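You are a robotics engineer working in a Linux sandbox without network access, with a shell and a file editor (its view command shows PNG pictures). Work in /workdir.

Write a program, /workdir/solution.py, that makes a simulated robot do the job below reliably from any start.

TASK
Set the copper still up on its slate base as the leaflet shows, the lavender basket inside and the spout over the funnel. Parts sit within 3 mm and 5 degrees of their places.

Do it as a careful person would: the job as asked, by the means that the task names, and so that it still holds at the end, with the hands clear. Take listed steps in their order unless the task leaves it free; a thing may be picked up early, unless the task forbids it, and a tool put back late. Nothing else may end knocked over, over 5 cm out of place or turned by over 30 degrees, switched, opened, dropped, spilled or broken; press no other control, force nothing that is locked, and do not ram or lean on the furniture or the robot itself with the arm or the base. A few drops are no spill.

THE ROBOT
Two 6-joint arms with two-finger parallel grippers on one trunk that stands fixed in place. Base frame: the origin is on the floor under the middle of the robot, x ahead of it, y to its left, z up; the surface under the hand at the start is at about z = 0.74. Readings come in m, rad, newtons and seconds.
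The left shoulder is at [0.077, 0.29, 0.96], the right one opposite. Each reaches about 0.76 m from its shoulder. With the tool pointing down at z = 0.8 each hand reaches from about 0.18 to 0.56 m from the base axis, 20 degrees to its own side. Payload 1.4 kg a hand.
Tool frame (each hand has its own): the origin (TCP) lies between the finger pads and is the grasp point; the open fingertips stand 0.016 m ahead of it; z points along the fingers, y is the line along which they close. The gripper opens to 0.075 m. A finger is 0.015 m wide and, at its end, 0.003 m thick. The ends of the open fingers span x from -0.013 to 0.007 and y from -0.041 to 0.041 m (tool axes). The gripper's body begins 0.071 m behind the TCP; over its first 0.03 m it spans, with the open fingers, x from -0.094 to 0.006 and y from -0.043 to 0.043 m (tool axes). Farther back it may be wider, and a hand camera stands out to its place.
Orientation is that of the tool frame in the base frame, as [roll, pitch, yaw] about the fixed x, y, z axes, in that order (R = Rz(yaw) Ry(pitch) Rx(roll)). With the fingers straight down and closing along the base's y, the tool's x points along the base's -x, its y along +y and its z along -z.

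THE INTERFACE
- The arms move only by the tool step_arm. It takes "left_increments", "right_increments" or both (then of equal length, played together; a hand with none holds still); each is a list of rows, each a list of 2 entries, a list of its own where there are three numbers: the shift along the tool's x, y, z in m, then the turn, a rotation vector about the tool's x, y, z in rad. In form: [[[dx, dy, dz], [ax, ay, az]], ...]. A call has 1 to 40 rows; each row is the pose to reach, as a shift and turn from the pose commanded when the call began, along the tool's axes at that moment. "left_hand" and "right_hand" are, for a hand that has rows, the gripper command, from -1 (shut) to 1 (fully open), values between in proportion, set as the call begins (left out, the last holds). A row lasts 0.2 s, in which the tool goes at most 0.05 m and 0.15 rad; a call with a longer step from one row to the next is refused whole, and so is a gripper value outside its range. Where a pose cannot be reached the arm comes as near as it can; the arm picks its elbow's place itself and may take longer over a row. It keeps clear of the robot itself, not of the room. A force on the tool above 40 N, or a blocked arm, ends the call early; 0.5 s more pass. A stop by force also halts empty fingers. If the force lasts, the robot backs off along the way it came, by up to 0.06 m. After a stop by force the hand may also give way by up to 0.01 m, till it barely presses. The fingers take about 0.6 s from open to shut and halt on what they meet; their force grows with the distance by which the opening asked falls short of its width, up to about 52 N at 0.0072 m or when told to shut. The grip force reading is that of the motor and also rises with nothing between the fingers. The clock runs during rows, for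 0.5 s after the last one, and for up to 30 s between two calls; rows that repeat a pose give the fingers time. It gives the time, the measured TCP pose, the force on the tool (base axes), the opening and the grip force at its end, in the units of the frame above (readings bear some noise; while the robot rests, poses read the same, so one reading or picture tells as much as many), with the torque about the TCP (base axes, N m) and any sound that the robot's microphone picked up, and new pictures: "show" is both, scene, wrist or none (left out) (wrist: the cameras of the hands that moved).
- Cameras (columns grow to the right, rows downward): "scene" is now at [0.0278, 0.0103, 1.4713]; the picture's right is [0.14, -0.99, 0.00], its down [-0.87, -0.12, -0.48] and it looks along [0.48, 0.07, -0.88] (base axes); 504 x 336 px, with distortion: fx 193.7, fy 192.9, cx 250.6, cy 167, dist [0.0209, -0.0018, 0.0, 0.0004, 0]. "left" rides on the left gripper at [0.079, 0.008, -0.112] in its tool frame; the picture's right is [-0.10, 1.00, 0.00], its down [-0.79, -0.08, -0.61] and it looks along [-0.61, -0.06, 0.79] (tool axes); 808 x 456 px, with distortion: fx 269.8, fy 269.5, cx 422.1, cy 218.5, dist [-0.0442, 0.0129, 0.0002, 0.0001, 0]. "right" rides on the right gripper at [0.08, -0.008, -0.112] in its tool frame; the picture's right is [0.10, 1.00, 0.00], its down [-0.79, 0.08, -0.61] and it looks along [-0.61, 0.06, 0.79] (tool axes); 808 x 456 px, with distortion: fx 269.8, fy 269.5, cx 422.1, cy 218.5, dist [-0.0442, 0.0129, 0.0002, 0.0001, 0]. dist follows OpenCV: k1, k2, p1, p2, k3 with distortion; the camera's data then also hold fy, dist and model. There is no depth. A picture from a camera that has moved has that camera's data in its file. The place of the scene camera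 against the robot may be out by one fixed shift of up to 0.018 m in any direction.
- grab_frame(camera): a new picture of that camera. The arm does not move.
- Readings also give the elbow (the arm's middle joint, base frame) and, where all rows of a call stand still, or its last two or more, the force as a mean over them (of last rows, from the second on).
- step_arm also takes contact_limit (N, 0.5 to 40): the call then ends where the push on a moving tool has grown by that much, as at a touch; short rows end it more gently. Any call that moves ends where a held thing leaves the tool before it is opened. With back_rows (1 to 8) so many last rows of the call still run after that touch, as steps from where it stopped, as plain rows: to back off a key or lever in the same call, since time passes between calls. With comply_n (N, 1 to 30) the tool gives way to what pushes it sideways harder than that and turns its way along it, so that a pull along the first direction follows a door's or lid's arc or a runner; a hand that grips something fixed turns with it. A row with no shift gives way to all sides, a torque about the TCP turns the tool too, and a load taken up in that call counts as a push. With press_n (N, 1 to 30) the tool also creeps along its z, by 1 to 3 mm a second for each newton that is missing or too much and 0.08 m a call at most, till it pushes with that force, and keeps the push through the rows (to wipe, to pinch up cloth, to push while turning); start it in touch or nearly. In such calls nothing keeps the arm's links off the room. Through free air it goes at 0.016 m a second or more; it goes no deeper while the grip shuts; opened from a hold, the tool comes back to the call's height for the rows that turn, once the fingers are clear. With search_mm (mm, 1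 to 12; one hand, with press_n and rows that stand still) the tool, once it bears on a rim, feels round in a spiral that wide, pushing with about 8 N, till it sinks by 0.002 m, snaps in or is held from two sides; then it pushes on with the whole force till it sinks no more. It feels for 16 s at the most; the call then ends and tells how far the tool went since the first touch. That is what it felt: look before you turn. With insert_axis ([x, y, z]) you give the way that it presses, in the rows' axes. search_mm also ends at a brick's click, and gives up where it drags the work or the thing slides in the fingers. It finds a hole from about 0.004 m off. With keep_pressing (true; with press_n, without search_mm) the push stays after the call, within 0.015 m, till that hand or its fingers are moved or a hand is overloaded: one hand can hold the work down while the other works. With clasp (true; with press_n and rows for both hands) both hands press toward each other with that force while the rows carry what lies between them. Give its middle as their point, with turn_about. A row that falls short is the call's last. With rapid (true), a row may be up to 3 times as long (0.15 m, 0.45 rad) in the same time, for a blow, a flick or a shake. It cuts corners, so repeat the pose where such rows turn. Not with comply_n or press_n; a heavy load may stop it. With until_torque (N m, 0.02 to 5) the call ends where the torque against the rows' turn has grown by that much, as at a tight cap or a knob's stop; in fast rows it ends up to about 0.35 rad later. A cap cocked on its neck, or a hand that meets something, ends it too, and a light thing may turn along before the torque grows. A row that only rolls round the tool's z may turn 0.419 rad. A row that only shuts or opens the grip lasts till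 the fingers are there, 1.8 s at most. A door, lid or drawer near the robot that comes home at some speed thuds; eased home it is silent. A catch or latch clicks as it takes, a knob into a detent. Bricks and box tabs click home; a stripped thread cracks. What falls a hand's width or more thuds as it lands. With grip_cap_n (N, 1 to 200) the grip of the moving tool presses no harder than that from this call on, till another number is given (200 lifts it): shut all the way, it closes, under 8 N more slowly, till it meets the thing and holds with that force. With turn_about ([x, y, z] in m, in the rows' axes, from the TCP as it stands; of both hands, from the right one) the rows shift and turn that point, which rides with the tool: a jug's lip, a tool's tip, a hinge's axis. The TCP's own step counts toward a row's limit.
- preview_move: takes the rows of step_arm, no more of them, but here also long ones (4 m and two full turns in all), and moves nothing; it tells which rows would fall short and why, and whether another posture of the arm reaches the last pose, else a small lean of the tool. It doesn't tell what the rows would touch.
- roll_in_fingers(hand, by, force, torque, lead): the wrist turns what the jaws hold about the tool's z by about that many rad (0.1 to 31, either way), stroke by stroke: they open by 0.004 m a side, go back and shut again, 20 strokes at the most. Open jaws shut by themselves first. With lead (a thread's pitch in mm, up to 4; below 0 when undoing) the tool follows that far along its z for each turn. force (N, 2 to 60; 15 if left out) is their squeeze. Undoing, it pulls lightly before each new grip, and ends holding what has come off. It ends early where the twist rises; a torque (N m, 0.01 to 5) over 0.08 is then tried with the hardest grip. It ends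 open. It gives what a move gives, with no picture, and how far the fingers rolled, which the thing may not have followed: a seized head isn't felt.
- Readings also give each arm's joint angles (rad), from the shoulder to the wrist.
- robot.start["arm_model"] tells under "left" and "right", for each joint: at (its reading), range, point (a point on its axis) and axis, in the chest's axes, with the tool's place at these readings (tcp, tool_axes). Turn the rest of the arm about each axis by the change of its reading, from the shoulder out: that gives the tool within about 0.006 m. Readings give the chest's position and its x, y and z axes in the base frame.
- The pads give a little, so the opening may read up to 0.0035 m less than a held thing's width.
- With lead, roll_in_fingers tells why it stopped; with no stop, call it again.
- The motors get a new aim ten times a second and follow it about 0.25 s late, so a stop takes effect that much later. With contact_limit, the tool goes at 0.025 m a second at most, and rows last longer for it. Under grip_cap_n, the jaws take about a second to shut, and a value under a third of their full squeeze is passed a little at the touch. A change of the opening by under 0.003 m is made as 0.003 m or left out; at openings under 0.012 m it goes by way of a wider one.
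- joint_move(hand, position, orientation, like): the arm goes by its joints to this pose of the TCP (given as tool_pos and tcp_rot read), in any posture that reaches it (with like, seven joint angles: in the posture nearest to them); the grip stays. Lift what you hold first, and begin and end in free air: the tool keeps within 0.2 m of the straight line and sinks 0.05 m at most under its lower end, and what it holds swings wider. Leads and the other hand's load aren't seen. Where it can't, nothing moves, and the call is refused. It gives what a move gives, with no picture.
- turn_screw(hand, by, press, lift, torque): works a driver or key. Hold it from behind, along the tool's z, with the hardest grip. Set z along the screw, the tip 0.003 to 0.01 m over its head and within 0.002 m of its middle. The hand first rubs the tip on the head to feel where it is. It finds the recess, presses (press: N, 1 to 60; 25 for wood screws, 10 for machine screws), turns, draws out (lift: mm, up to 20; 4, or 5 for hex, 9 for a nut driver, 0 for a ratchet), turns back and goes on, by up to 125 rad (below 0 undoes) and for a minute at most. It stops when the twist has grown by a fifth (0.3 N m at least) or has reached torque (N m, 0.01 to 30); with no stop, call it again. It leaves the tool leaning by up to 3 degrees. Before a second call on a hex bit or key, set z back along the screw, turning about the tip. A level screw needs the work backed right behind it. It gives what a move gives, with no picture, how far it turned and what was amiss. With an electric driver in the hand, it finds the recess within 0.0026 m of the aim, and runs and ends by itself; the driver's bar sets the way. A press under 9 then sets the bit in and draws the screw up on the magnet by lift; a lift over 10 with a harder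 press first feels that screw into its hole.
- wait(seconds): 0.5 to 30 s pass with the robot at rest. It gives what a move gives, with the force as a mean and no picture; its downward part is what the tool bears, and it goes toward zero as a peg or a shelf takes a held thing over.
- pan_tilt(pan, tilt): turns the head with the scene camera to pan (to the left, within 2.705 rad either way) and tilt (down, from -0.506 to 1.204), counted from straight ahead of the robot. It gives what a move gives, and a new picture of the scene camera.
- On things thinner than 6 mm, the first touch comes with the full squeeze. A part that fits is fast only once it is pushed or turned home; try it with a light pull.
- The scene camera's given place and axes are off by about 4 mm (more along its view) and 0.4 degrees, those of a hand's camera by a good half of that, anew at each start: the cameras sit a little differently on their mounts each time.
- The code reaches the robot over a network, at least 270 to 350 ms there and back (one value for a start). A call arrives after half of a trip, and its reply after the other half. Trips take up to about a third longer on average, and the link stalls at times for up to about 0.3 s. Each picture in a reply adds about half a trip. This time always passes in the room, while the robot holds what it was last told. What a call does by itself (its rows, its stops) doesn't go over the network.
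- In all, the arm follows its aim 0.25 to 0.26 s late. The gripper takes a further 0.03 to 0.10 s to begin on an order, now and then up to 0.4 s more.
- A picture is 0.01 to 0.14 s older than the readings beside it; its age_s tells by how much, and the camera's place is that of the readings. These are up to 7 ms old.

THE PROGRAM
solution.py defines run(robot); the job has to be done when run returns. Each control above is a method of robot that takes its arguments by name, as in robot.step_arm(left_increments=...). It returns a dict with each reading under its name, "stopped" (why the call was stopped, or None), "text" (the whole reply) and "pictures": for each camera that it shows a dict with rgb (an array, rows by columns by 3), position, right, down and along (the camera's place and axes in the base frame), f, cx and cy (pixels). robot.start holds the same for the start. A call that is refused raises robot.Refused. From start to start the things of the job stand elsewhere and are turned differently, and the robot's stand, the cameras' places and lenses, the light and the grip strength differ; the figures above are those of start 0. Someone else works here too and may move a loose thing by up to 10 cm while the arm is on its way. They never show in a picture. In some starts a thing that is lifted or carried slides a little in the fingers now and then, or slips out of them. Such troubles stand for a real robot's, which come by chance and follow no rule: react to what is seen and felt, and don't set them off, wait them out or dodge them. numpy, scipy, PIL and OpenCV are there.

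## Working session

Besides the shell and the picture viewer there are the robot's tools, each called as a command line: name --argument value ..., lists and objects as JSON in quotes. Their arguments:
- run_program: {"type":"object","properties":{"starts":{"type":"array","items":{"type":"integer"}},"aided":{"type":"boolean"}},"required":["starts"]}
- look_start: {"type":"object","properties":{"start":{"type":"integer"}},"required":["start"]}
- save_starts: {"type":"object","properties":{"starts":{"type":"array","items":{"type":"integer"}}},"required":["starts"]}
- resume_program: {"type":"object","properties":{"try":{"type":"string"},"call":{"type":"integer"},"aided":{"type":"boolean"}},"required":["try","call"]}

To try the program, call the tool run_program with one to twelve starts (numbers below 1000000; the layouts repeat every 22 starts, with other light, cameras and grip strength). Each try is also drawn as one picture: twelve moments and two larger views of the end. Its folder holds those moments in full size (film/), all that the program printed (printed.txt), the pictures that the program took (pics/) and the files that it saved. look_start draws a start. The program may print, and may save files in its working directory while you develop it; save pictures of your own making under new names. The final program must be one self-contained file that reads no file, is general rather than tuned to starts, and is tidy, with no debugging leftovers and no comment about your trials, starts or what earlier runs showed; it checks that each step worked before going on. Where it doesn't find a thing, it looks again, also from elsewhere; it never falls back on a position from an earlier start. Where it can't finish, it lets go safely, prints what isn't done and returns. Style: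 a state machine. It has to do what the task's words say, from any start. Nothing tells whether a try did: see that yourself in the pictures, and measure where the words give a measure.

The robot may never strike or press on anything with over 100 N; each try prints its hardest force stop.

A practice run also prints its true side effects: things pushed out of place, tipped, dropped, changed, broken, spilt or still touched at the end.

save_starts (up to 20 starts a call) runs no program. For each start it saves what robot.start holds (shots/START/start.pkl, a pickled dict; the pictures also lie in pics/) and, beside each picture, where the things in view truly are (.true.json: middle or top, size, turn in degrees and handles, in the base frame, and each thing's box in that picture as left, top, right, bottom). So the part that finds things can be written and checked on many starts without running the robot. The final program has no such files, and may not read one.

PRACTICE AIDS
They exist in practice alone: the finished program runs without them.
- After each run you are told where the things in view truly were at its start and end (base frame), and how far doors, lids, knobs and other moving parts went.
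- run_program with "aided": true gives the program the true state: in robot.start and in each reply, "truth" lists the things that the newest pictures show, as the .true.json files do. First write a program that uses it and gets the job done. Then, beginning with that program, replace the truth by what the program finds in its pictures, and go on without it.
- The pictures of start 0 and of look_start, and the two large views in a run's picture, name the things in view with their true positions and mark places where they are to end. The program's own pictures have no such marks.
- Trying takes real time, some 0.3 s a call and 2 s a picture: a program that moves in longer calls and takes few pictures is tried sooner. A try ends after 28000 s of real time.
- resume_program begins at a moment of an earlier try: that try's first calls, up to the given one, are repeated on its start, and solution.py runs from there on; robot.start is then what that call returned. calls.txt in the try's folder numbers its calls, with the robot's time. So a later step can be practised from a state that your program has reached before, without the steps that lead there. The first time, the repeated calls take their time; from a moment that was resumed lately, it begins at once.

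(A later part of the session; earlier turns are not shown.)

```bash
cd /workdir && cat src/00_head.py src/65_plan.py src/70_motion.py
```

```text
"""Sets up the copper still on its slate base, in the order of the leaflet.

The hand cameras fit known outlines of the parts; the same fit calibrates the soft arms.
A state machine then takes each part through look, plan, pick, carry, seat and check.
"""
import collections
import contextlib
import functools
import itertools

import cv2
import numpy as np
from scipy import linalg, ndimage, sparse
from scipy.spatial import cKDTree
from scipy.spatial.distance import cdist
from scipy.spatial.transform import Rotation

MM = 0.001
DEG = np.pi / 180
TABLE_Z = 0.74
DECK_FRONT, DECK_TOP = 0.1566, 0.855
HANDS = ("left", "right")
X, Y, Z = np.eye(3)


# ---------------------------------------------------------------- poses

def turn(vector):
    return cv2.Rodrigues(np.asarray(vector, float))[0]


def turn_vector(R):
    return Rotation.from_matrix(R).as_rotvec()


def rot(axis, angle):
    """Turns about the x, y or z axis (0, 1, 2), one for each angle."""
    i, j = (axis + 1) % 3, (axis + 2) % 3
    R = np.zeros(np.shape(angle) + (3, 3))
    R[..., axis, axis] = 1
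    R[..., i, i] = R[..., j, j] = np.cos(angle)
    R[..., j, i] = np.sin(angle)
    R[..., i, j] = -R[..., j, i]
    return R


rot_x, rot_y, rot_z = (functools.partial(rot, axis) for axis in range(3))


def pose(R=np.eye(3), p=(0, 0, 0)):
    M = np.zeros(np.broadcast_shapes(R.shape[:-2], np.shape(p)[:-1]) + (4, 4))
    M[..., :3, :3], M[..., :3, 3], M[..., 3, 3] = R, p, 1
    return M


def shift(x=0.0, y=0.0, z=0.0):
    return pose(p=(x, y, z))


def inverse(M):
    back = np.swapaxes(M[..., :3, :3], -1, -2)
    return pose(back, -(back @ M[..., :3, 3:])[..., 0])


def apply(M, points):
    """Points carried by one pose, or one set of points (k, 3) carried by each of many poses."""
    if M.ndim > 2:
        return points @ np.swapaxes(M[..., :3, :3], -1, -2) + M[..., None, :3, 3]
    return np.asarray(points) @ M[:3, :3].T + M[:3, 3]


def offset(A, B):
    """The shift and the turn vector, in the room's axes, that take the pose A to the pose B."""
    return np.r_[B[:3, 3] - A[:3, 3], turn_vector(B[:3, :3] @ A[:3, :3].T)]


def nudged(M, by):
    return pose(turn(by[3:]) @ M[:3, :3], M[:3, 3] + by[:3])


def unit(v):
    return v / (np.linalg.norm(v, axis=-1, keepdims=True) + 1e-12)


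def angle_between(a, b):
    return np.arccos(np.clip(unit(a) @ unit(b), -1, 1))


def wrap(a):
    return (a + np.pi) % (2 * np.pi) - np.pi


def heading(v):
    return np.arctan2(v[1], v[0])


def pointing_down(yaw=0.0, pitch=0.0, roll=0.0):
    """Tool axes with the fingers down, then leant by pitch towards the bearing yaw."""
    return rot_z(yaw) @ rot_y(np.pi - pitch) @ rot_z(roll)


# ---------------------------------------------------------------- grasps and moves

SPINS = np.arange(0, 360, 15) * DEG
FINGERTIP = np.array([-1.5, 0, 14.8]) * MM
FULL_GAP = 75 * MM
STANDOFF = 38 * MM
GRASP = np.dtype([("tool", float, (4, 4)), ("point", float, 3), ("width", float), ("gap", float), ("cost", float),
                  ("kind", int)])
Move = collections.namedtuple("Move", "cost hand grasp goal onto")


def back(distance):
    return shift(z=-distance)


def band(frames, width, depths, tilts, cost=0.0, square=0, rooms=(9, 5)):
    """Grasps across a width (mm), closing along the y of each frame; the tips pass its origin by a depth.

    They lean from its z by the tilts (degrees); those that lean by `square` are the surest.
    """
    rows = []
    for depth, tilt, room in itertools.product(depths, tilts, rooms):
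        row = np.zeros(len(frames), GRASP)
        row["tool"] = frames @ pose(rot_y(np.pi - tilt * DEG)) @ shift(*depth * MM * Z - FINGERTIP)
        row["point"], row["width"], row["gap"] = frames[:, :3, 3], width * MM, min((width + 2 * room) * MM, FULL_GAP)
        row["cost"] = cost + ((abs(tilt) - square) / 30) ** 2 + (max(depths) - depth) / 2
        rows.append(row)
    return rows


def around(z, width, depths, cost=0.0, most=100, **options):
    return band(shift(z=z * MM) @ pose(rot_z(SPINS)), width, depths, range(-most, most + 1, 10), cost, **options)


def hoop(radius, z):
    return [row for side in (1, -1) for row in band(
        pose(rot_z(SPINS)) @ pose(rot_z(side * np.pi / 2), (radius * MM, 0, z * MM)), 4.1, (10,), range(-40, 41, 10))]


def along_pipe():
    slope, rows = np.arctan2(19.1, 133), []
    for x, half in itertools.product((42, 62, 88, 114), (0, SPINS[1] / 2)):
        frames = pose(rot_y(np.pi / 2 + slope), (x * MM, 0, (25 - (x - 7) * np.tan(slope)) * MM)) @ pose(rot_z(SPINS + half))
        rows += band(frames, 12, (9, 6.5, 4), (-115, -90, -65, 65, 90, 115), ((x - 62) / 40) ** 2, 90, (9, 5, 3))
    for x, z in ((0, 2.5), (140, -22.5)):
        rows += band(shift(x * MM, 0, z * MM) @ pose(rot_z(SPINS)), 20.6, (6,), range(-140, 141, 20), 14, 90)
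    return rows


def along_thermometer():
    return [row for z, width, cost in ((45, 11.8, 0), (54, 11.8, 2), (20, 18.4, 4))
            for row in around(z, width, (5, 3.5), cost, 140, square=60, rooms=(9, 5, 3))]


def around_pot():
    """Grasps of the neck; those that hide the spout from the hand's camera cost more."""
    rows = around(79, 23, (10, 6))
    for row in rows:
        eyes = (row["tool"] @ MOUNT["left"])[:, :2, 3]
        row["cost"] += 7 * (unit(eyes)[:, 0] < -0.3)
    return rows


BANDS = {"burner": lambda: around(17, 49.8, (4.5, 3)), "wide stand": lambda: hoop(48.15, 53.5),
         "boiler": lambda: around(70, 57.6, (6, 4.5, 3)), "basket": lambda: around(50.5, 13.8, (7, 5)),
         "dome": lambda: around(73.5, 23, (7.5, 5)), "flask": lambda: around(23, 44, (8, 6)) + around(49, 23, (5,), 1),
         "funnel": lambda: around(29.5, 40.4, (7, 5)), "tall stand": lambda: hoop(38.15, 83.5),
         "pot": around_pot, "pipe": along_pipe, "thermometer": along_thermometer}


def tightness(clearance, usual, least):
    return np.where(clearance > least, np.square(usual / np.maximum(clearance, least)), np.inf)


@functools.cache
def grasps(name):
    """A table of grasps with a column for each spin. Those of one kind differ only in depth and opening."""
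    table = np.array(BANDS[name]())
    tools, distance = table["tool"].reshape(-1, 4, 4), MESHES[name].distance
    fingers, radii = finger_points(table["gap"].ravel())
    near = np.min([(distance(apply(tools @ back(d), fingers)) - radii).min(1) for d in (0, 8 * MM, 16 * MM)], 0)
    far = (distance(apply(tools, HAND_SPHERES[:, :3])) - HAND_SPHERES[:, 3]).min(1)
    table["cost"] += (tightness(near, 3.5 * MM, 1.2 * MM) + tightness(far, 6 * MM, 2 * MM)).reshape(table.shape)
    places = np.column_stack([tools[:, :3, :3].reshape(-1, 9), table["point"].reshape(-1, 3)]).round(3) + 0.0
    table["kind"] = np.unique(places, axis=0, return_inverse=True)[1].reshape(table.shape)
    return table[np.isfinite(table["cost"]).any(1)]


def alike_spins(name):
    """Which spins of a grasp are the same by the part's symmetry."""
    period = 1 if name in ROUND else len(SPINS) // 4 if "stand" in name else len(SPINS)
    return np.subtract.outer(np.arange(len(SPINS)), np.arange(len(SPINS))) % period == 0


def above_table(tools, gaps):
    fingers, radii = finger_points(gaps, FINGER_SPHERES[::4])
    return (((apply(tools, fingers)[..., 2] - radii).min(-1) > TABLE_Z)
            & ((apply(tools, HAND_SPHERES[:, :3])[..., 2] - HAND_SPHERES[:, 3]).min(-1) > TABLE_Z))


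class Planner:
    """Chooses hand and grasp. Where one grasp can't serve both ends, the part goes by the table or the other hand."""

    STOPOVER_COST = 8.0
    BRUSH = 2 * MM  # by which a finger may, for want of a better grasp, give way to what stands beside a part

    def __init__(self, world, room):
        self.world, self.room = world, room
        self.random = np.random.default_rng(0)
        self.mishaps = {hand: [] for hand in HANDS}

    def strain(self, hand, tools):
        """The cost of reaching tool poses, with the ways to them and up from them, and of earlier mishaps there."""
        stops = (tools, tools @ back(STANDOFF), shift(z=50 * MM) @ tools)
        margin = np.min([self.world.arms[hand].solve(M)[1] for M in stops], 0)
        cost = np.where(margin > 0.05, np.square(np.maximum(0.3 - margin, 0) / 0.12), np.inf)
        for M in self.mishaps[hand]:
            cost += 8 * np.exp(-np.square((tools - M)[..., :3, :] / (0.7, 0.7, 0.7, 0.04)).sum((-1, -2)))
        return cost

    def rate(self, hand, name, M, table):
        """For each grasp of a table, the cost of holding the part so at the pose M."""
        tools = M @ table["tool"]
        cost = np.where(np.isfinite(table["cost"]) & above_table(tools, table["gap"]), self.strain(hand, tools), np.inf)
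        cost += 6 * behind_deck((tools @ back(STANDOFF) @ MOUNT[hand])[..., :3, 3], tools[..., :3, 3])
        least = np.full(cost.shape + (3,), np.inf)
        for rise, retreat in ((0, 0), (0, 15 * MM), (0, STANDOFF), (25 * MM, 0), (50 * MM, 0)):
            left = np.isfinite(cost) & (least[..., 1] > -self.BRUSH) & (least[..., 2] > 0)
            if left.any():
                stops = shift(z=rise) @ tools[left] @ back(retreat)
                least[left] = np.minimum(least[left], self.room.clearances(hand, stops, table["gap"][left], [name]))
        brushing = np.where(least[..., 1] > -self.BRUSH, 24 - 8 * np.minimum(least[..., 1] / MM, 1), np.inf)
        return (cost + tightness(least[..., 0] + 2 * MM, 4 * MM, 2.5 * MM) + tightness(least[..., 2], 12 * MM, 2 * MM)
                + np.minimum(tightness(least[..., 1], 4 * MM, 0.5 * MM), brushing))

    def direct(self, hand, name, seat, pick, put):
        table, solve = grasps(name), self.world.arms[hand].solve
        q0, q1 = (solve(M @ table["tool"])[0] for M in (self.world.things[name].pose, seat))
        cost = (table["cost"] + pick)[:, :, None] + put[:, None] + np.where(alike_spins(name), 0, np.inf)
        cost += 0.3 * np.abs(q0[:, :, None] - q1[:, None])[..., 3:].sum(-1)
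        kind, i, j = np.unravel_index(cost.argmin(), cost.shape)
        return Move(cost[kind, i, j], hand, table[kind, i], seat @ pose(rot_z(SPINS[j] - SPINS[i])), "seat")

    @contextlib.contextmanager
    def built_up_to(self, step):
        """Imagines the parts before a step of the leaflet in their seats."""
        things = self.world.things
        loose = {name: things[name].pose for name in list(SEATS)[:list(SEATS).index(step)]}
        for name in loose:
            things[name].pose = things["base"].pose @ SEATS[name].pose
        try:
            yield
        finally:
            for name, M in loose.items():
                things[name].pose = M

    def time_to_fetch(self, name):
        """The step before which a part has to be brought out, as the still would be in the way later; or None."""
        def cost(step):
            """The mean of the three best grasps at a step; a missing one counts as a poor one."""
            with self.built_up_to(step), self.room.arms_parked():
                costs = np.min([table["cost"] + self.rate(hand, name, M, table) for hand in HANDS], 0).ravel()
            return np.r_[np.minimum(costs[cheapest(costs, 3, table["kind"].ravel())], 40), 20, 20, 20][:3].mean() + 20 * np.isinf(costs).all()

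        table, M = grasps(name), self.world.things[name].pose
        steps, at_its_turn = list(SEATS)[:list(SEATS).index(name)], cost(name)
        if at_its_turn < self.STOPOVER_COST or not steps:
            return None
        costs = np.array([cost(step) for step in steps])
        return steps[np.flatnonzero(costs <= costs.min() + 1)[-1]] if costs.min() < at_its_turn - self.STOPOVER_COST else None

    def choose(self, name, seat, ways, giver=None):
        """The best next move of a part onto its seat, the table or into the air; or None."""
        hands = [hand for hand in HANDS if hand != giver]
        table, M = grasps(name), self.world.things[name].pose
        with self.room.arms_parked(hands):
            picks = {hand: self.rate(hand, name, M, table) for hand in hands}
        with self.built_up_to(name), self.room.arms_parked():
            puts = {hand: self.rate(hand, name, seat, table) for hand in HANDS}
        moves = [self.direct(hand, name, seat, picks[hand], puts[hand]) for hand in hands if "seat" in ways]
        if all(move.cost > 2 * self.STOPOVER_COST for move in moves):
            firsts = {hand: (table["cost"] + picks[hand]).ravel() for hand in hands}
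            seconds = {hand: (table["cost"] + np.where(alike_spins(name), puts[hand][:, None], np.inf).min(-1)).ravel()
                       for hand in HANDS}
            handed_on = {hand: np.minimum(cost, table["cost"].ravel() + 3 * self.STOPOVER_COST) for hand, cost in seconds.items()}
            for onto, poses, costs in self.stopovers(name):
                if onto in ways and len(poses):
                    rest = handed_on if (name, onto) == ("pipe", "table") else seconds
                    with self.room.arms_parked():
                        moves += self.by_way_of(name, onto, poses, costs, firsts, rest)
        return min((move for move in moves if np.isfinite(move.cost)), key=lambda move: move.cost, default=None)

    def stopovers(self, name):
        """Sets of poses, each alike but for place and yaw, in which a part can wait for a new grasp; with costs."""
        mesh, random = MESHES[name], self.random
        rests = [("table", roll, TABLE_Z) for roll in resting_rolls(name)[:2 if name in ("pipe", "funnel") else 1]]
        if name == "pipe":
            rests += [("table", 72 * DEG, TABLE_Z), ("table", -72 * DEG, TABLE_Z)]
            rests += itertools.product(["air"], np.array([0, 30, -30, 60, -60]) * DEG, (0.85, 0.94))
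        for onto, roll, height in rests:
            x, y, yaw = random.uniform((0.2, -0.4, 0), (0.58, 0.5, 2 * np.pi), (3000 if onto == "table" else 600, 3)).T
            poses = pose(rot_z(yaw), np.column_stack([x, y, 0 * x])) @ lying(mesh, rot_x(roll), height)
            points = apply(poses, mesh.spheres[::3, :3])
            free = self.room.distances(points, 0, [name]).min(1)
            if onto == "table":
                free = np.minimum(free, (points[..., :2] - (self.room.near_edge, self.room.right_edge)).min((1, 2)))
            cost = tightness(free, 35 * MM, 15 * MM)
            chosen = cheapest(cost + random.uniform(0, 6, len(cost)), 400)
            yield onto, poses[chosen], cost[chosen]

    def by_way_of(self, name, onto, poses, costs, firsts, seconds):
        """Moves to the best of some stopover poses, each with the cost of the whole way to the seat."""
        table, moves = grasps(name).ravel(), []
        level = above_table(poses[0] @ table["tool"], table["gap"])
        for giver, taker in itertools.product(firsts, seconds):
            a, b = (cheapest(np.where(level, cost, np.inf), 70, table["kind"]) for cost in (firsts[giver], seconds[taker]))
            if not len(a) or not len(b) or (onto == "air" and giver == taker):
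                continue
            first = costs[:, None] + firsts[giver][a] + self.strain(giver, poses[:, None] @ table["tool"][a])
            second = seconds[taker][b] + self.strain(taker, poses[:, None] @ table["tool"][b])
            crowding = hands_crowding(table[a], table[b]) if onto == "air" else np.zeros((len(a), len(b)))
            second = (np.float32(second)[:, None] + np.float32(crowding)).min(-1)
            k, i = np.unravel_index(cheapest((first + second).ravel(), 120), first.shape)
            if not len(k):
                continue
            first = costs[k] + firsts[giver][a[i]] + self.rate(giver, name, poses[k], table[a[i]])
            for n in cheapest(first + second[k, i], 5, k):
                M, grasp, parked = poses[k[n]], table[a[i[n]]], dict(self.room.bodies)
                if onto == "air":
                    self.room.set_arm(giver, M @ grasp["tool"], grasp["gap"])
                with self.built_up_to(name):
                    rest = (seconds[taker][b] + self.rate(taker, name, M, table[b])).min()
                self.room.bodies = parked
                moves.append(Move(first[n] + rest + self.STOPOVER_COST, giver, grasp, M, onto))
        return moves

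    def outlet(self, hand, name, grasp, goal, onto):
        """Where a held part can go with the grasp as it now is: its goal, a like seat, else the table; or None."""
        options = [] if goal is None else [(onto, goal[None], 0.0)]
        if onto == "seat":
            options.append((onto, goal @ pose(rot_z(SPINS[alike_spins(name)[0]])), 3.0))
        for way, poses, costs in itertools.chain(options, (entry for entry in self.stopovers(name) if entry[0] == "table")):
            costs = costs + self.rate(hand, name, poses, np.repeat(grasp[None], len(poses)))
            if np.isfinite(costs).any():
                return Move(costs.min(), hand, grasp, poses[costs.argmin()], way)
        return None

    def lookout(self, hand, places, weights, gap, load, earlier, across):
        """The worth of a hand's best free view of some weighted places, and the tool's pose for it.

        It is away from earlier views, and looks across a direction unless that is zero.
        """
        yaw, pitch, roll, distance = self.random.uniform((-2.2, -0.2, -1.9, 0.08), (2.2, 1.1, 1.9, 0.3), (1500, 4)).T
        targets = places[self.random.choice(len(places), len(yaw), p=weights / weights.sum())]
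        tools = pose(pointing_down(yaw, pitch, roll), targets) @ pose(p=-distance[:, None] * Z)
        tools = np.concatenate([PARK[hand][None], tools[self.world.arms[hand].solve(tools)[1] > 0.15]])
        cameras = tools @ MOUNT[hand]
        worth = sharpness(cameras, places) * weights * (1.1 - np.square(unit(places - cameras[:, None, :3, 3]) @ across)) ** 2
        worth /= 1 + tightness(self.room.clearances(hand, tools, gap, load=load, rough=True).min(1), 20 * MM, 30 * MM)[:, None]
        for view in earlier:
            worth *= 1 - np.exp(-np.square((cameras[:, :3, 3] - view.eye) / 0.12).sum(1, keepdims=True))
        best = np.r_[0, np.argsort(-worth.sum(1))[:20]]
        worth = [worth[k] @ in_sight(cameras[k, :3, 3], places, self.world.obstacles()) for k in best]
        return max(worth), tools[best[np.argmax(worth)]]


def sharpness(cameras, places):
    """From 0 to 1: how well hand cameras at poses show each of some places."""
    x, y, z = np.moveaxis(apply(inverse(cameras), places), -1, 0)
    framed = (np.abs(x) < 1.3 * z) & (np.abs(y) < 0.72 * z) & ((y < -0.12 * z) | (np.abs(x) > 0.7 * z))
    return framed * np.minimum(0.2 ** 2 / (x * x + y * y + z * z), 1)


def cheapest(costs, count, kinds=None):
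    """The indices of the lowest finite costs, only one of each kind."""
    order = np.argsort(costs, kind="stable")
    if kinds is not None:
        order = order[np.sort(np.unique(kinds[order], return_index=True)[1])]
    return order[np.isfinite(costs[order])][:count]


def hands_crowding(firsts, seconds):
    """The cost of two hands holding one part at once, for each pair of grasps."""
    def spheres(table):
        fingers, radii = finger_points(table["gap"], FINGER_SPHERES[::6])
        solid = np.vstack([HAND_SPHERES[:32:2], HAND_SPHERES[32:], (*-HAND, 50 * MM)])
        return np.concatenate([apply(table["tool"], fingers), apply(table["tool"], solid[:, :3])], 1), np.r_[radii, solid[:, 3]]

    (a, radii), (b, _) = spheres(firsts), spheres(seconds)
    gaps = [(cdist(b.reshape(-1, 3), one) - radii).min(1).reshape(b.shape[:2]) - radii for one in a]
    return tightness(np.min(gaps, -1), 25 * MM, 10 * MM)


# ---------------------------------------------------------------- the leaflet

def on_base(ring, height, yaw=0):
    return pose(rot_z(yaw * DEG), (ring * MM, 0, height * MM))


Seat = collections.namedtuple("Seat", "pose support depth cover")
SEATS = {  # in the leaflet's order: the pose on the base, what carries the part, how deep it enters, and what goes over it
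    "burner": Seat(on_base(WIDE_RING, 18), "base", 8 * MM, "wide stand"),
    "wide stand": Seat(on_base(WIDE_RING, 18, 45), "base", 8 * MM, "boiler"),
    "boiler": Seat(on_base(WIDE_RING, 70), "wide stand", 8 * MM, "basket"),
    "basket": Seat(on_base(WIDE_RING, 113.3), "boiler", 34 * MM, "dome"),
    "dome": Seat(on_base(WIDE_RING, 132), "boiler", 16 * MM, "pipe"),
    "flask": Seat(on_base(SMALL_RING, 18), "base", 8 * MM, "funnel"),
    "funnel": Seat(on_base(SMALL_RING, 59.6), "flask", 14.4 * MM, "pot"),
    "tall stand": Seat(on_base(MIDDLE_RING, 18, 45), "base", 8 * MM, "pot"),
    "pot": Seat(on_base(MIDDLE_RING, 100), "tall stand", 8 * MM, "pipe"),
    "pipe": Seat(on_base(WIDE_RING, 215), "dome", 13 * MM, "thermometer"),
    "thermometer": Seat(on_base(WIDE_RING, 241), "pipe", 14 * MM, None)}
# ---------------------------------------------------------------- moving an arm

class Trouble(Exception):
    """A step did not go as planned."""


class Arm:
    """Drives one arm by true tool poses, and makes up for the lag of its soft joints."""

    LONGEST_STEP, LOADED_STEP, WIDEST_TURN, MOST_ROWS = 0.04, 0.024, 0.12, 40
    FRICTION = np.array([1.7, 5.6, 3.2, 2.6, 2.2, 3.0]) * 1e-3  # rad by which each joint trails its motion
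    GIVE = np.array([12.5, 12.5, 12.5, 55, 50, 50]) * 1e-3  # rad per N m
    REVERSAL, MOST_BIAS = 0.006, np.repeat([8 * MM, 0.03], 3)

    def __init__(self, robot, room, hand):
        self.robot, self.room, self.world, self.hand = robot, room, room.world, hand
        self.calibration = self.world.arms[hand]
        self.command = tool_pose(robot.start, hand)
        self.drag, self.bias = np.zeros((2, 6))
        self.read(robot.start)

    def read(self, reply):
        self.q = solve_joints(self.hand, tool_pose(reply, self.hand))[0]
        self.gap = reply[self.hand + "_finger_gap"]
        self.picture = reply["pictures"].get(self.hand)
        self.refresh()

    def refresh(self):
        thing = self.held()
        self.calibration.payload = () if thing is None else ((6, MASS[thing.name], apply(thing.pose, thing.mesh.mass_centre)),)
        self.tool = self.calibration.frames(self.q, self.calibration.play)[-1]
        self.world.tools[self.hand] = self.tool
        self.room.set_arm(self.hand, self.tool, self.gap, self.load())

    def held(self):
        return next((thing for thing in self.world.things.values() if thing.holder == self.hand), None)

    def load(self):
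        thing = self.held()
        if thing is None:
            return None
        return np.column_stack([apply(thing.pose, thing.mesh.spheres[:, :3]), thing.mesh.spheres[:, 3]])

    def view(self):
        return View(self.calibration, self.picture, self.q, self.gap)

    def send(self, poses, picture=False, gap=None):
        """Plays commanded poses, one to a row."""
        options = {} if gap is None else {self.hand + "_hand": float(np.clip(2 * gap / FULL_GAP - 1, -1, 1))}
        for first in range(0, len(poses), self.MOST_ROWS):
            part = poses[first:first + self.MOST_ROWS]
            rows = [[M[:3, 3].tolist(), turn_vector(M[:3, :3]).tolist()] for M in inverse(self.command) @ part]
            if picture and first + len(part) == len(poses):
                options["show"] = "wrist"
            try:
                reply = self.robot.step_arm(**{self.hand + "_increments": rows}, **options)
            except self.robot.Refused as refusal:
                raise Trouble(f"a move was refused: {refusal}") from None
            self.read(reply)
            halt = reply["stopped"] or next((reply[key] for key in reply if "out of reach" in key), None)
            self.command = tool_pose(reply, self.hand) if halt else part[-1]
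            if halt:
                self.drag, self.bias = np.zeros((2, 6))
                raise Trouble(f"the {self.hand} arm was halted: {halt}")

    def play(self, joints, steps, rest, **options):
        """Goes through commanded joint angles, at most a step's length in each row, and rests there."""
        joints = np.vstack([solve_joints(self.hand, self.command)[0], np.clip(joints, JOINT_LOW + 0.01, JOINT_HIGH - 0.01)])
        fine = np.arange(4 * len(joints) - 3) / 4
        joints, steps = interpolate(fine, np.arange(len(joints)), joints), np.repeat(steps * np.ones(len(joints) - 1), 4)
        poses = forward(self.hand, joints)
        moves = inverse(poses[:-1]) @ poses[1:]
        rows = np.maximum(np.linalg.norm(moves[:, :3, 3], axis=1) / steps,
                          np.linalg.norm(turn_vector(moves[:, :3, :3]), axis=1) / self.WIDEST_TURN)
        clock = np.r_[0, np.cumsum(rows + 1e-9)]
        ticks = np.r_[np.linspace(0, clock[-1], int(clock[-1]) + 2)[1:], [clock[-1]] * rest]
        self.send(forward(self.hand, interpolate(ticks, clock, joints)), **options)

    def follow(self, tools, steps, rest=1, free=True, **options):
        """Goes through true tool poses. The commands lead by the expected lag; a free move improves its estimate."""
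        last, commands = self.q, []
        for q in map(self.calibration.joints_for, tools):
            self.drag += (np.sign(q - last) - self.drag) * (1 - np.exp(-np.abs(q - last) / self.REVERSAL))
            self.bias *= np.exp(-np.abs(q - last).max() / 0.3)
            sag = self.GIVE * weight_torques(link_frames(self.hand, q), self.calibration.payload)
            commands.append(nudged(forward(self.hand, q + self.FRICTION * self.drag - sag), self.bias))
            last = q
        self.play(solve_joints(self.hand, np.array(commands))[0], steps, rest, **options)
        if free:
            miss = offset(forward(self.hand, self.q), forward(self.hand, last))
            self.bias = np.clip(self.bias + 0.6 * miss, -self.MOST_BIAS, self.MOST_BIAS)

    def line(self, goal, step=10 * MM, start=None, **options):
        """Goes straight to a tool pose; by way of a start, if one is given."""
        first = self.tool if start is None else start
        way = offset(first, goal)
        shares = np.linspace(0, 1, int(np.linalg.norm(way[:3]) / 0.01) + 2)[start is None:]
        self.follow([nudged(first, share * way) for share in shares], step, **options)

    def miss(self, goal, points):
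        """How far points of the tool frame are from where they would be at a pose."""
        return apply(self.tool, points) - apply(goal, points)

    def error(self, goal, points=np.zeros(3)):
        """One length for the miss of some points, whose height counts half, and for the turn."""
        swing = np.linalg.norm(offset(self.tool, goal)[3:])
        return max(np.linalg.norm(self.miss(goal, points) * (1, 1, 0.5), axis=-1).max(), 0.05 * swing)

    def home_in(self, goal, tolerance, points, tries):
        """Corrects till some points of the tool frame are near enough to their places."""
        for _ in range(tries):
            if self.error(goal, points) > tolerance:
                self.line(goal)

    def travel(self, goal, gap=None, skip=(), picture=False):
        """Goes to a tool pose on a path that is clear of all known things."""
        path = self.room.path(self.hand, self.tool, goal, max(self.gap, gap or 0), self.load(), skip)
        if path is None:
            raise Trouble(f"the {self.hand} arm finds no free way")
        tools, clearance = path
        longest = self.LONGEST_STEP if self.held() is None else self.LOADED_STEP
        steps = np.clip(0.9 * ndimage.minimum_filter1d(clearance, 3), 12 * MM, longest)
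        self.follow(tools[1:], steps[1:], rest=2, gap=gap, picture=picture)

    def swing(self, goal, picture=False):
        """Goes by the joints to a pose of the readings, high above the table."""
        self.play([solve_joints(self.hand, goal)[0]], self.LONGEST_STEP, 2, picture=picture)

    def stay(self, **options):
        self.send(self.command[None], **options)

    def grip(self, gap):
        self.stay(gap=gap)

    def relax(self):
        """Takes the command back to where the arm is, so that it presses on nothing."""
        self.play([self.q], self.LONGEST_STEP, 0)
        self.drag, self.bias = np.zeros((2, 6))

    def parked(self):
        return self.error(PARK[self.hand]) < 0.02

    def park(self):
        if not self.parked():
            self.travel(PARK[self.hand])


def interpolate(at, places, rows):
    return np.column_stack([np.interp(at, places, column) for column in np.transpose(rows)])
```

```bash
cd /workdir && cat src/60_room.py src/30_shapes.py | cut -c1-220
```

```text
# ---------------------------------------------------------------- room for the arms

def finger_spheres():
    """Rows of x, y, z and radius that fill the finger on the +y side of a shut hand."""
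    levels, fronts, thicknesses, backs = np.transpose([(z, b[0], c[1], d) for z, _, b, c, d in FINGER_SECTIONS])
    rows, z = [], levels[-1] - 1.4
    while z > -55:
        front, radius, back = (np.interp(z, levels, row) for row in (fronts, thicknesses / 2, backs))
        count = int((front - back) / max(1.9 * radius, 4)) + 1
        rows += [(x, radius, z, radius) for x in np.linspace(back + radius, front - radius, count)]
        z -= max(1.5 * radius, 4)
    return np.array(rows) * MM


FINGER_SPHERES = finger_spheres()
HAND_SPHERES = MM * np.array(
    [(x, y, z, 18) for x in (-82, -55, -28, -2) for y in (-32, -11, 11, 32) for z in (-75, -92)]
    + [(-44, 0, z, 38) for z in (-115, -145, -175, -200)] + [(83, 0, -120, 30), (52, 0, -120, 20), (22, 0, -115, 20)])
LINK_SPHERES = {3: MM * np.array([(0, 0, z, 46) for z in (0, 37, 74)] + [(-30, 0, 60, 44), (-60, 0, 74, 45)]),
                2: MM * np.array([(0, 0, 0, 58)] + [(-60, 0, z, 52) for z in (10, 60, 110, 160, 205)]),
                1: MM * np.array([(0, 0, 200, 58)])}
GUARDED_FINGER = MM * np.array([(3, 1, 11, 10), (-6, -3, -10, 21), (-21, -7, -30, 30), (0, 10, -37, 15), (0, 19, -57, 14),
                                (-43, -4, -58, 36), (-84, 13, -61, 19)])
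GUARDED_HAND = MM * np.array([(-14, 19, -77, 29), (-75, 24, -82, 25), (87, 0, -119, 22), (-45, 0, -172, 37)])
FAR = 60 * MM
PARK = {"left": pose(pointing_down(35 * DEG, 12 * DEG), (0.245, 0.45, 1.02)),
        "right": pose(pointing_down(0, 12 * DEG), (0.27, -0.32, 1.03))}


def finger_points(gaps, spheres=FINGER_SPHERES):
    """In the tool frame, for each gap: the centres of both fingers' spheres; and their radii."""
    one = spheres[:, :3] + np.multiply.outer(np.asarray(gaps) / 2, Y)[..., None, :]
    return np.concatenate([one, one * (1, -1, 1)], -2), np.tile(spheres[:, 3], 2)


def trunk_distance(points):
    """From points to the robot's deck, mast and shoulders."""
    x, y, z = np.moveaxis(points, -1, 0)
    deck = np.hypot(np.maximum(x - DECK_FRONT, 0), np.maximum(z - DECK_TOP, 0))
    shoulder = np.hypot(np.hypot(x - 0.06, np.abs(y) - 0.3), np.maximum(z - 0.978, 0)) - 0.055
    return np.minimum(np.minimum(deck, shoulder), np.hypot(x, y) - 0.05)


def guard_clearances(calibration, q, gaps):
    """For true joint angles: how far the robot, which goes by its readings, is from refusing to come nearer to itself."""
    tools = forward(calibration.hand, q - calibration.values[:6])
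    spheres = finger_points(gaps, GUARDED_FINGER), finger_points(0.0, GUARDED_HAND)
    return np.min([(trunk_distance(apply(tools, centres)) - radii).min(1) for centres, radii in spheres], 0)


def body(calibration, tools, q, gaps, load=None, rough=False):
    """An arm as spheres at each of many tool poses: centres, radii, and how many are of the fingers and the load."""
    fingers, radii = finger_points(gaps, FINGER_SPHERES[::4] + (0, 0, 0, 1.5 * MM) if rough else FINGER_SPHERES)
    if load is not None:
        fingers = np.concatenate([fingers, np.broadcast_to(load[:, :3], (len(tools), len(load), 3))], 1)
        radii = np.r_[radii, load[:, 3]]
    frames = link_frames(calibration.hand, q)
    centres = [apply(tools, fingers), apply(tools, HAND_SPHERES[:, :3])]
    centres += [apply(calibration.seat() @ frames[k], spheres[:, :3]) for k, spheres in LINK_SPHERES.items()]
    others = [spheres[:, 3] for spheres in (HAND_SPHERES, *LINK_SPHERES.values())]
    return np.concatenate(centres, 1), np.concatenate([radii, *others]), len(radii)


def other(hand):
    return HANDS[1 - HANDS.index(hand)]


class Room:
    """What an arm has to keep clear of: table, wall, its stand, clutter, the known things and the other arm."""

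    def __init__(self, world):
        self.world = world
        self.near_edge, self.right_edge = 0.15, -0.25
        self.clutter = self.heights = None
        self.bodies = {}
        self.floor, self.ghosts = TABLE_Z, []

    def set_clutter(self, heights):
        self.heights = heights
        cells = np.argwhere(heights[::2, ::2, None] > np.arange(0, 0.3, 2 * Volume.CELL)) * 2 * Volume.CELL
        self.clutter = Field(cells + (*TABLE_AREA[0], TABLE_Z), 2 * Volume.CELL, FAR) if len(cells) else None

    def open_places(self):
        """Points just over the table, all over the part of it that is free of tall things."""
        cells = np.argwhere(self.heights[::8, ::8] <= Volume.LOW_CLUTTER) * 8 * Volume.CELL + TABLE_AREA[0]
        cells = cells[(cells > (self.near_edge, self.right_edge)).all(1) & (cells[:, 0] < 0.72)]
        return np.column_stack([cells, np.full(len(cells), TABLE_Z + 25 * MM)])

    def set_arm(self, hand, tool, gap, load=None):
        calibration = self.world.arms[hand]
        centres, radii, _ = body(calibration, tool[None], calibration.solve(tool[None])[0], [gap], load)
        self.bodies[hand] = np.float32(centres[0]), np.float32(radii)

    @contextlib.contextmanager
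    def arms_parked(self, hands=HANDS):
        actual = dict(self.bodies)
        for hand in hands:
            self.set_arm(hand, PARK[hand], 0.0)
        try:
            yield
        finally:
            self.bodies = actual

    @contextlib.contextmanager
    def wary_of(self, names, ghosts):
        """Keeps the arms above things that may be anywhere, and off meshes at poses where these may still be."""
        heights = [np.ptp(MESHES[name].corners @ rot_x(roll)[2]) for name in names for roll in likely_rolls(name)]
        self.floor, self.ghosts = TABLE_Z + max(heights), ghosts
        try:
            yield
        finally:
            self.floor, self.ghosts = TABLE_Z, []

    def distances(self, points, radii, skip=(), beside=None):
        """From spheres to all but the table and the things to skip; beside names an arm that is in the way."""
        points, radii = np.float32(points), np.broadcast_to(np.float32(radii), points.shape[:-1])
        wall = points[..., 1] - min(-0.48, self.right_edge - 0.18)
        distance = np.minimum(np.minimum(wall, trunk_distance(points)), FAR + radii)
        if self.clutter is not None:
            distance = np.minimum(distance, self.clutter(points) - 3 * MM)
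        standing = [(thing.mesh, thing.pose) for thing in self.world.things.values()
                    if thing.pose is not None and thing.holder is None and thing.name not in skip]
        for mesh, M in standing + self.ghosts:
            corners = apply(M, mesh.corners)
            near = within_box(points, distance, corners.min(0), corners.max(0))
            distance[near] = np.minimum(distance[near], mesh.distance(apply(inverse(M), points[near])))
        if beside in self.bodies:
            centres, sizes = self.bodies[beside]
            near = within_box(points, distance, (centres - sizes[:, None]).min(0), (centres + sizes[:, None]).max(0))
            for group in (sizes < 6 * MM, (sizes >= 6 * MM) & (sizes < 25 * MM), sizes >= 25 * MM):
                found, k = cKDTree(centres[group]).query(points[near])
                distance[near] = np.minimum(distance[near], found - sizes[group][k])
        return distance - radii

    def clearances(self, hand, tools, gaps, skip=(), load=None, rough=False):
        """For each tool pose: fingers to the table, fingers and load to all else, the rest of the arm to all."""
        calibration, gaps = self.world.arms[hand], np.broadcast_to(gaps, len(tools))
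        q = calibration.solve(tools)[0]
        centres, radii, count = body(calibration, tools, q, gaps, load, rough)
        height, distance = centres[..., 2] - radii - self.floor, self.distances(centres, radii, skip, other(hand))
        rest = np.minimum(np.minimum(height, distance)[:, count:].min(1), guard_clearances(calibration, q, gaps) + MM)
        return np.column_stack([height[:, :count].min(1), distance[:, :count].min(1), rest])

    def path(self, hand, start, goal, gap, load=None, skip=()):
        """Tool poses from start to goal with the clearance at each, or None. A load is carried low."""
        best = None
        for lanes in ((4,) if load is not None else (0, 4)):
            tools, ends = self.lattice(hand, start, goal, lanes)
            shape, tools = tools.shape[:3], tools.reshape(-1, 4, 4)
            margin, clearance = self.world.arms[hand].solve(tools)[1], np.full(len(tools), -1.0)
            reached = margin > min(0.04, *margin[ends] - 0.01)
            clearance[reached] = self.clearances(hand, tools[reached], gap, skip, load, rough=True).min(1)
            wanted = 40 * MM if load is None else 28 * MM
            toll = 1 + 30 * np.maximum(1 - clearance / wanted, 0) ** 3 + 20 * np.maximum(0.2 - margin, 0)
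            if load is not None:
                toll += 12 * (tools[:, 2, 3] - tools[:, 2, 3].min())
            least = min(8 * MM, clearance[ends[0]] - 1.5 * MM, max(clearance[ends[1]] - 1.5 * MM, -6 * MM))
            route = cheapest_route(tools, np.where(reached & (clearance > least), toll, np.inf), shape, *ends)
            if route is not None:
                best = smoothed(tools[route]), clearance[route]
                if clearance[route].min() > min(20 * MM, *clearance[ends] - 3 * MM):
                    break
        return best

    def lattice(self, hand, start, goal, lanes):
        """Tool poses by progress, lane and height between two poses, and the indices of these two."""
        calibration, (a, b) = self.world.arms[hand], (start[:3, 3], goal[:3, 3])
        q0, q1 = calibration.solve(np.array([start, goal]))[0]
        count = int(max(np.linalg.norm((b - a)[:2]) / 0.016, np.abs(q1 - q0).max() / 0.12)) + 3
        progress = np.linspace(0, 1, count)[:, None]
        R = (calibration.seat() @ forward(hand, q0 + progress * (q1 - q0)))[:, :3, :3]
        low, high = sorted((a[2], b[2]))
        heights = np.r_[low - 0.036, low - 0.018, np.linspace(low, high, int((high - low) / 0.018) + 2),
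                        np.arange(high + 0.016, max(high + 0.1, 1.13), 0.018)]
        aside = np.arange(-lanes, lanes + 1)[:, None] * 0.028 * unit(np.cross(Z, b - a + 1e-6 * X))
        places = ((a + progress * (b - a))[:, None] + aside)[:, :, None] * (1, 1, 0) + heights[:, None] * Z
        ends = [(k, lanes, np.abs(heights - z).argmin()) for k, z in ((0, a[2]), (count - 1, b[2]))]
        return pose(R[:, None, None], places), np.ravel_multi_index(np.transpose(ends), places.shape[:3])


def within_box(points, reach, low, high):
    outside = np.maximum(np.abs(points - np.float32(high + low) / 2) - np.float32(high - low) / 2, 0)
    return np.square(outside) @ np.ones(3, np.float32) < np.square(np.maximum(reach, 1e-3))


def cheapest_route(tools, toll, shape, first, last):
    """The indices of the cheapest way through a lattice of poses, or None."""
    cells = np.argwhere(np.isfinite(toll).reshape(shape))
    sources, targets = [], []
    for step in itertools.product((0, 1), (-1, 0, 1), (-1, 0, 1)):
        inside = ((cells + step >= 0) & (cells + step < shape)).all(1) & any(step)
        sources.append(np.ravel_multi_index(cells[inside].T, shape))
        targets.append(np.ravel_multi_index((cells[inside] + step).T, shape))
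    i, j = np.concatenate(sources), np.concatenate(targets)
    length = np.linalg.norm(tools[i, :3] * (0.05, 0.05, 0.05, 1) - tools[j, :3] * (0.05, 0.05, 0.05, 1), axis=(1, 2))
    cost = (length + 1e-6) * (toll[i] + toll[j])
    graph = sparse.csr_matrix((cost[np.isfinite(cost)], (i[np.isfinite(cost)], j[np.isfinite(cost)])), (len(toll),) * 2)
    before, route = sparse.csgraph.dijkstra(graph, indices=first, return_predecessors=True)[1], [last]
    while route[-1] != first:
        route.append(before[route[-1]])
        if route[-1] < 0:
            return None
    return route[::-1]


def smoothed(tools):
    tools = tools.copy()
    tools[1:-1, :3, 3] = (tools[:-2, :3, 3] + 3 * tools[1:-1, :3, 3] + tools[2:, :3, 3]) / 5
    return tools
# ---------------------------------------------------------------- shapes (mm)

FINGER_SECTIONS = (
    (-60, (6.1, 1.1), (8.8, 21.7), (-88.3, 25.7), -79.8), (-50, (5.6, 1.4), (9, 20.1), (-72.8, 23.7), -61.1),
    (-40, (5.4, 1.6), (8.7, 16.5), (-56.3, 18.8), -44.5), (-30, (5.4, 1.3), (8.7, 12.3), (-43.7, 14.9), -36.5),
    (-20, (5.6, 0.8), (8.5, 8.3), (-34.7, 10.5), -30.2), (-10, (5.8, 0.3), (8, 5.6), (-26.1, 6.9), -24.2),
    (0, (6.1, 0.1), (7.9, 4.1), (-17.3, 5.1), -17.7), (8, (6.1, -0.1), (7.7, 2.8), (-9.6, 3.7), -10.9),
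    (14.8, (5.8, -0.1), (6.8, 2.1), (-3.4, 2.5), -4.5))
FINGERS = {side: Mesh(loft([[(x, side * y, z) for x, y in (a, b, c, (d, 0))][::side]
                            for z, a, b, c, d in FINGER_SECTIONS], "iron")) for side in (1, -1)}
PALM = Mesh(box((-94, -44, -100), (10, 44, -60), "iron"))


def stand(radius, height):
    inner = radius - 4.1
    legs = [box((inner + 0.8, -8, 12), (radius - 0.7, 8, height - 12.5), "iron", pose(rot_z(k * 90 * DEG)))
            for k in range(4)]
    return Mesh(lathe((inner, 0, "iron"), (radius, 0), (radius, 12.5), (inner, 12.5), (inner, 0)),
                lathe((inner, height - 13, "iron"), (radius, height - 13), (radius, height), (inner + 1.1, height),
                      (inner, height - 1.5), (inner, height - 13)), *legs)


def ring(x, inner, outer):
    return lathe((inner, 18, "brass"), (outer, 18), (outer - 1.3, 26), (inner + 1.1, 26), (inner, 18), at=shift(x * MM))


def slab(length, width):
    corners = np.array([(-1, -1), (1, -1), (1, 1), (-1, 1)])
    return loft([[(*xy, z) for xy in corners * (length / 2 - bevel, width / 2 - bevel)]
                 for bevel, z in ((2, 0), (0, 2), (0, 16.6), (1.4, 18))], "slate")


def drilled(x):
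    return lathe((0, 19, "hole"), (7, 19), (7, 20.1), (0, 20.1), sides=16, at=shift(x * MM))


WIDE_RING, MIDDLE_RING, SMALL_RING = -92.5, 47.5, 119.6
PEG = ((0, -13, "brass"), (3, -13), (5, -9), (5, 0), (10.4, 0), (10.4, 5))
HOLES = (2.5, 62.5, 132.5)
MESHES = {
    "base": Mesh(slab(315.4, 130.1),
                 ring(WIDE_RING, 26.9, 44.4), ring(MIDDLE_RING, 25.6, 34.4), ring(SMALL_RING, 23.8, 28.6)),
    "burner": Mesh(lathe((0, 0, "brass"), (24, 0), (24.9, 1.3), (24.9, 21.5), (20.5, 27.4), (7, 30.1), (7, 38),
                         (3.1, 38, "white"), (3.1, 44), (0, 44))),
    "wide stand": stand(50.2, 60),
    "boiler": Mesh(lathe((0, 0, "copper"), (44, 0), (44, 8), (50.9, 8), (53.7, 15.6), (55, 29.4), (52.3, 43),
                         (44.5, 54.5), (34.6, 60), (34.6, 62), (28.8, 62), (28.8, 77), (25.6, 77, "inside"),
                         (25.6, 20), (0, 20))),
    "basket": Mesh(lathe((0, 0, "steel"), (22.5, 0), (23.7, 2), (23.7, 33.7), (28, 33.7), (28, 35.8),
                         (23.4, 35.8, "lavender"), (3.9, 40, "brass"), (3.9, 44.7), (6.9, 44.7), (6.9, 56.5),
                         (5, 59), (0, 59))),
    "dome": Mesh(lathe((0, 40, "inside"), (31, 30), (31, 0, "copper"), (34, 0), (34, 16.7), (39.5, 23), (41.9, 32.6),
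                       (39.2, 42.6), (27.9, 53), (11.5, 63.3), (11.5, 83), (8.6, 83, "inside"), (6.7, 77), (6.7, 60),
                       (0, 60))),
    "flask": Mesh(lathe((0, 0, "glass"), (22, 0), (22, 8.6, "navy"), (22, 25.4, "glass"), (22, 30.7), (11.5, 43.2),
                        (11.5, 55), (7.9, 55, "inside"), (7.9, 35), (0, 35))),
    "funnel": Mesh(lathe((3.7, 0, "white"), (5, 0), (6, 13), (20.1, 25.2), (20.1, 30.8, "navy"), (20.3, 34),
                         (18.3, 34, "white"), (18.3, 25.2), (3.7, 14.9, "inside"), (3.7, 0))),
    "tall stand": stand(40.2, 90),
    "pot": Mesh(lathe((0, 0, "copper"), (34, 0), (34, 8), (41, 8), (41, 65.8), (37.8, 65.8, "inside"),
                      (37.8, 15), (0, 15)),
                lathe((0, 50, "brass"), (11.5, 50), (11.5, 90), (8.6, 90, "inside"), (6.7, 84), (6.7, 70), (0, 70)),
                bent_tube((40, 23.5), (72.3, 18.5), (72.3, 6), 5, 3, "brass", 12)),
    "pipe": Mesh(lathe(*PEG, (9.5, 5), (9.5, 40), (6.3, 40, "inside"), (4.7, 36), (4.7, 20), (0, 20), sides=32),
                 bent_tube((7, 25), (140, 5.9), (140, -23), 13, 6, "copper"),
                 lathe(*PEG, (0, 5), sides=32, at=shift(140 * MM, 0, -25 * MM))),
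    "thermometer": Mesh(lathe((0, 0, "steel"), (1.5, 0), (3.4, 4), (3.4, 14, "cork"), (9.2, 14), (9.2, 26),
                              (5.9, 26, "white"), (5.9, 59), (3.8, 62), (0, 62), sides=24)),
    "block": Mesh(box((-162.5, -24, 0), (162.5, 24, 20), "oak"), box((-157.5, -20, 20), (-117.5, 20, 45), "oak"),
                  *map(drilled, HOLES)),
}
MASS = {"burner": 0.07, "wide stand": 0.19, "boiler": 0.33, "basket": 0.07, "dome": 0.12, "flask": 0.045, "funnel": 0.02,
        "tall stand": 0.19, "pot": 0.26, "pipe": 0.1, "thermometer": 0.02}
```

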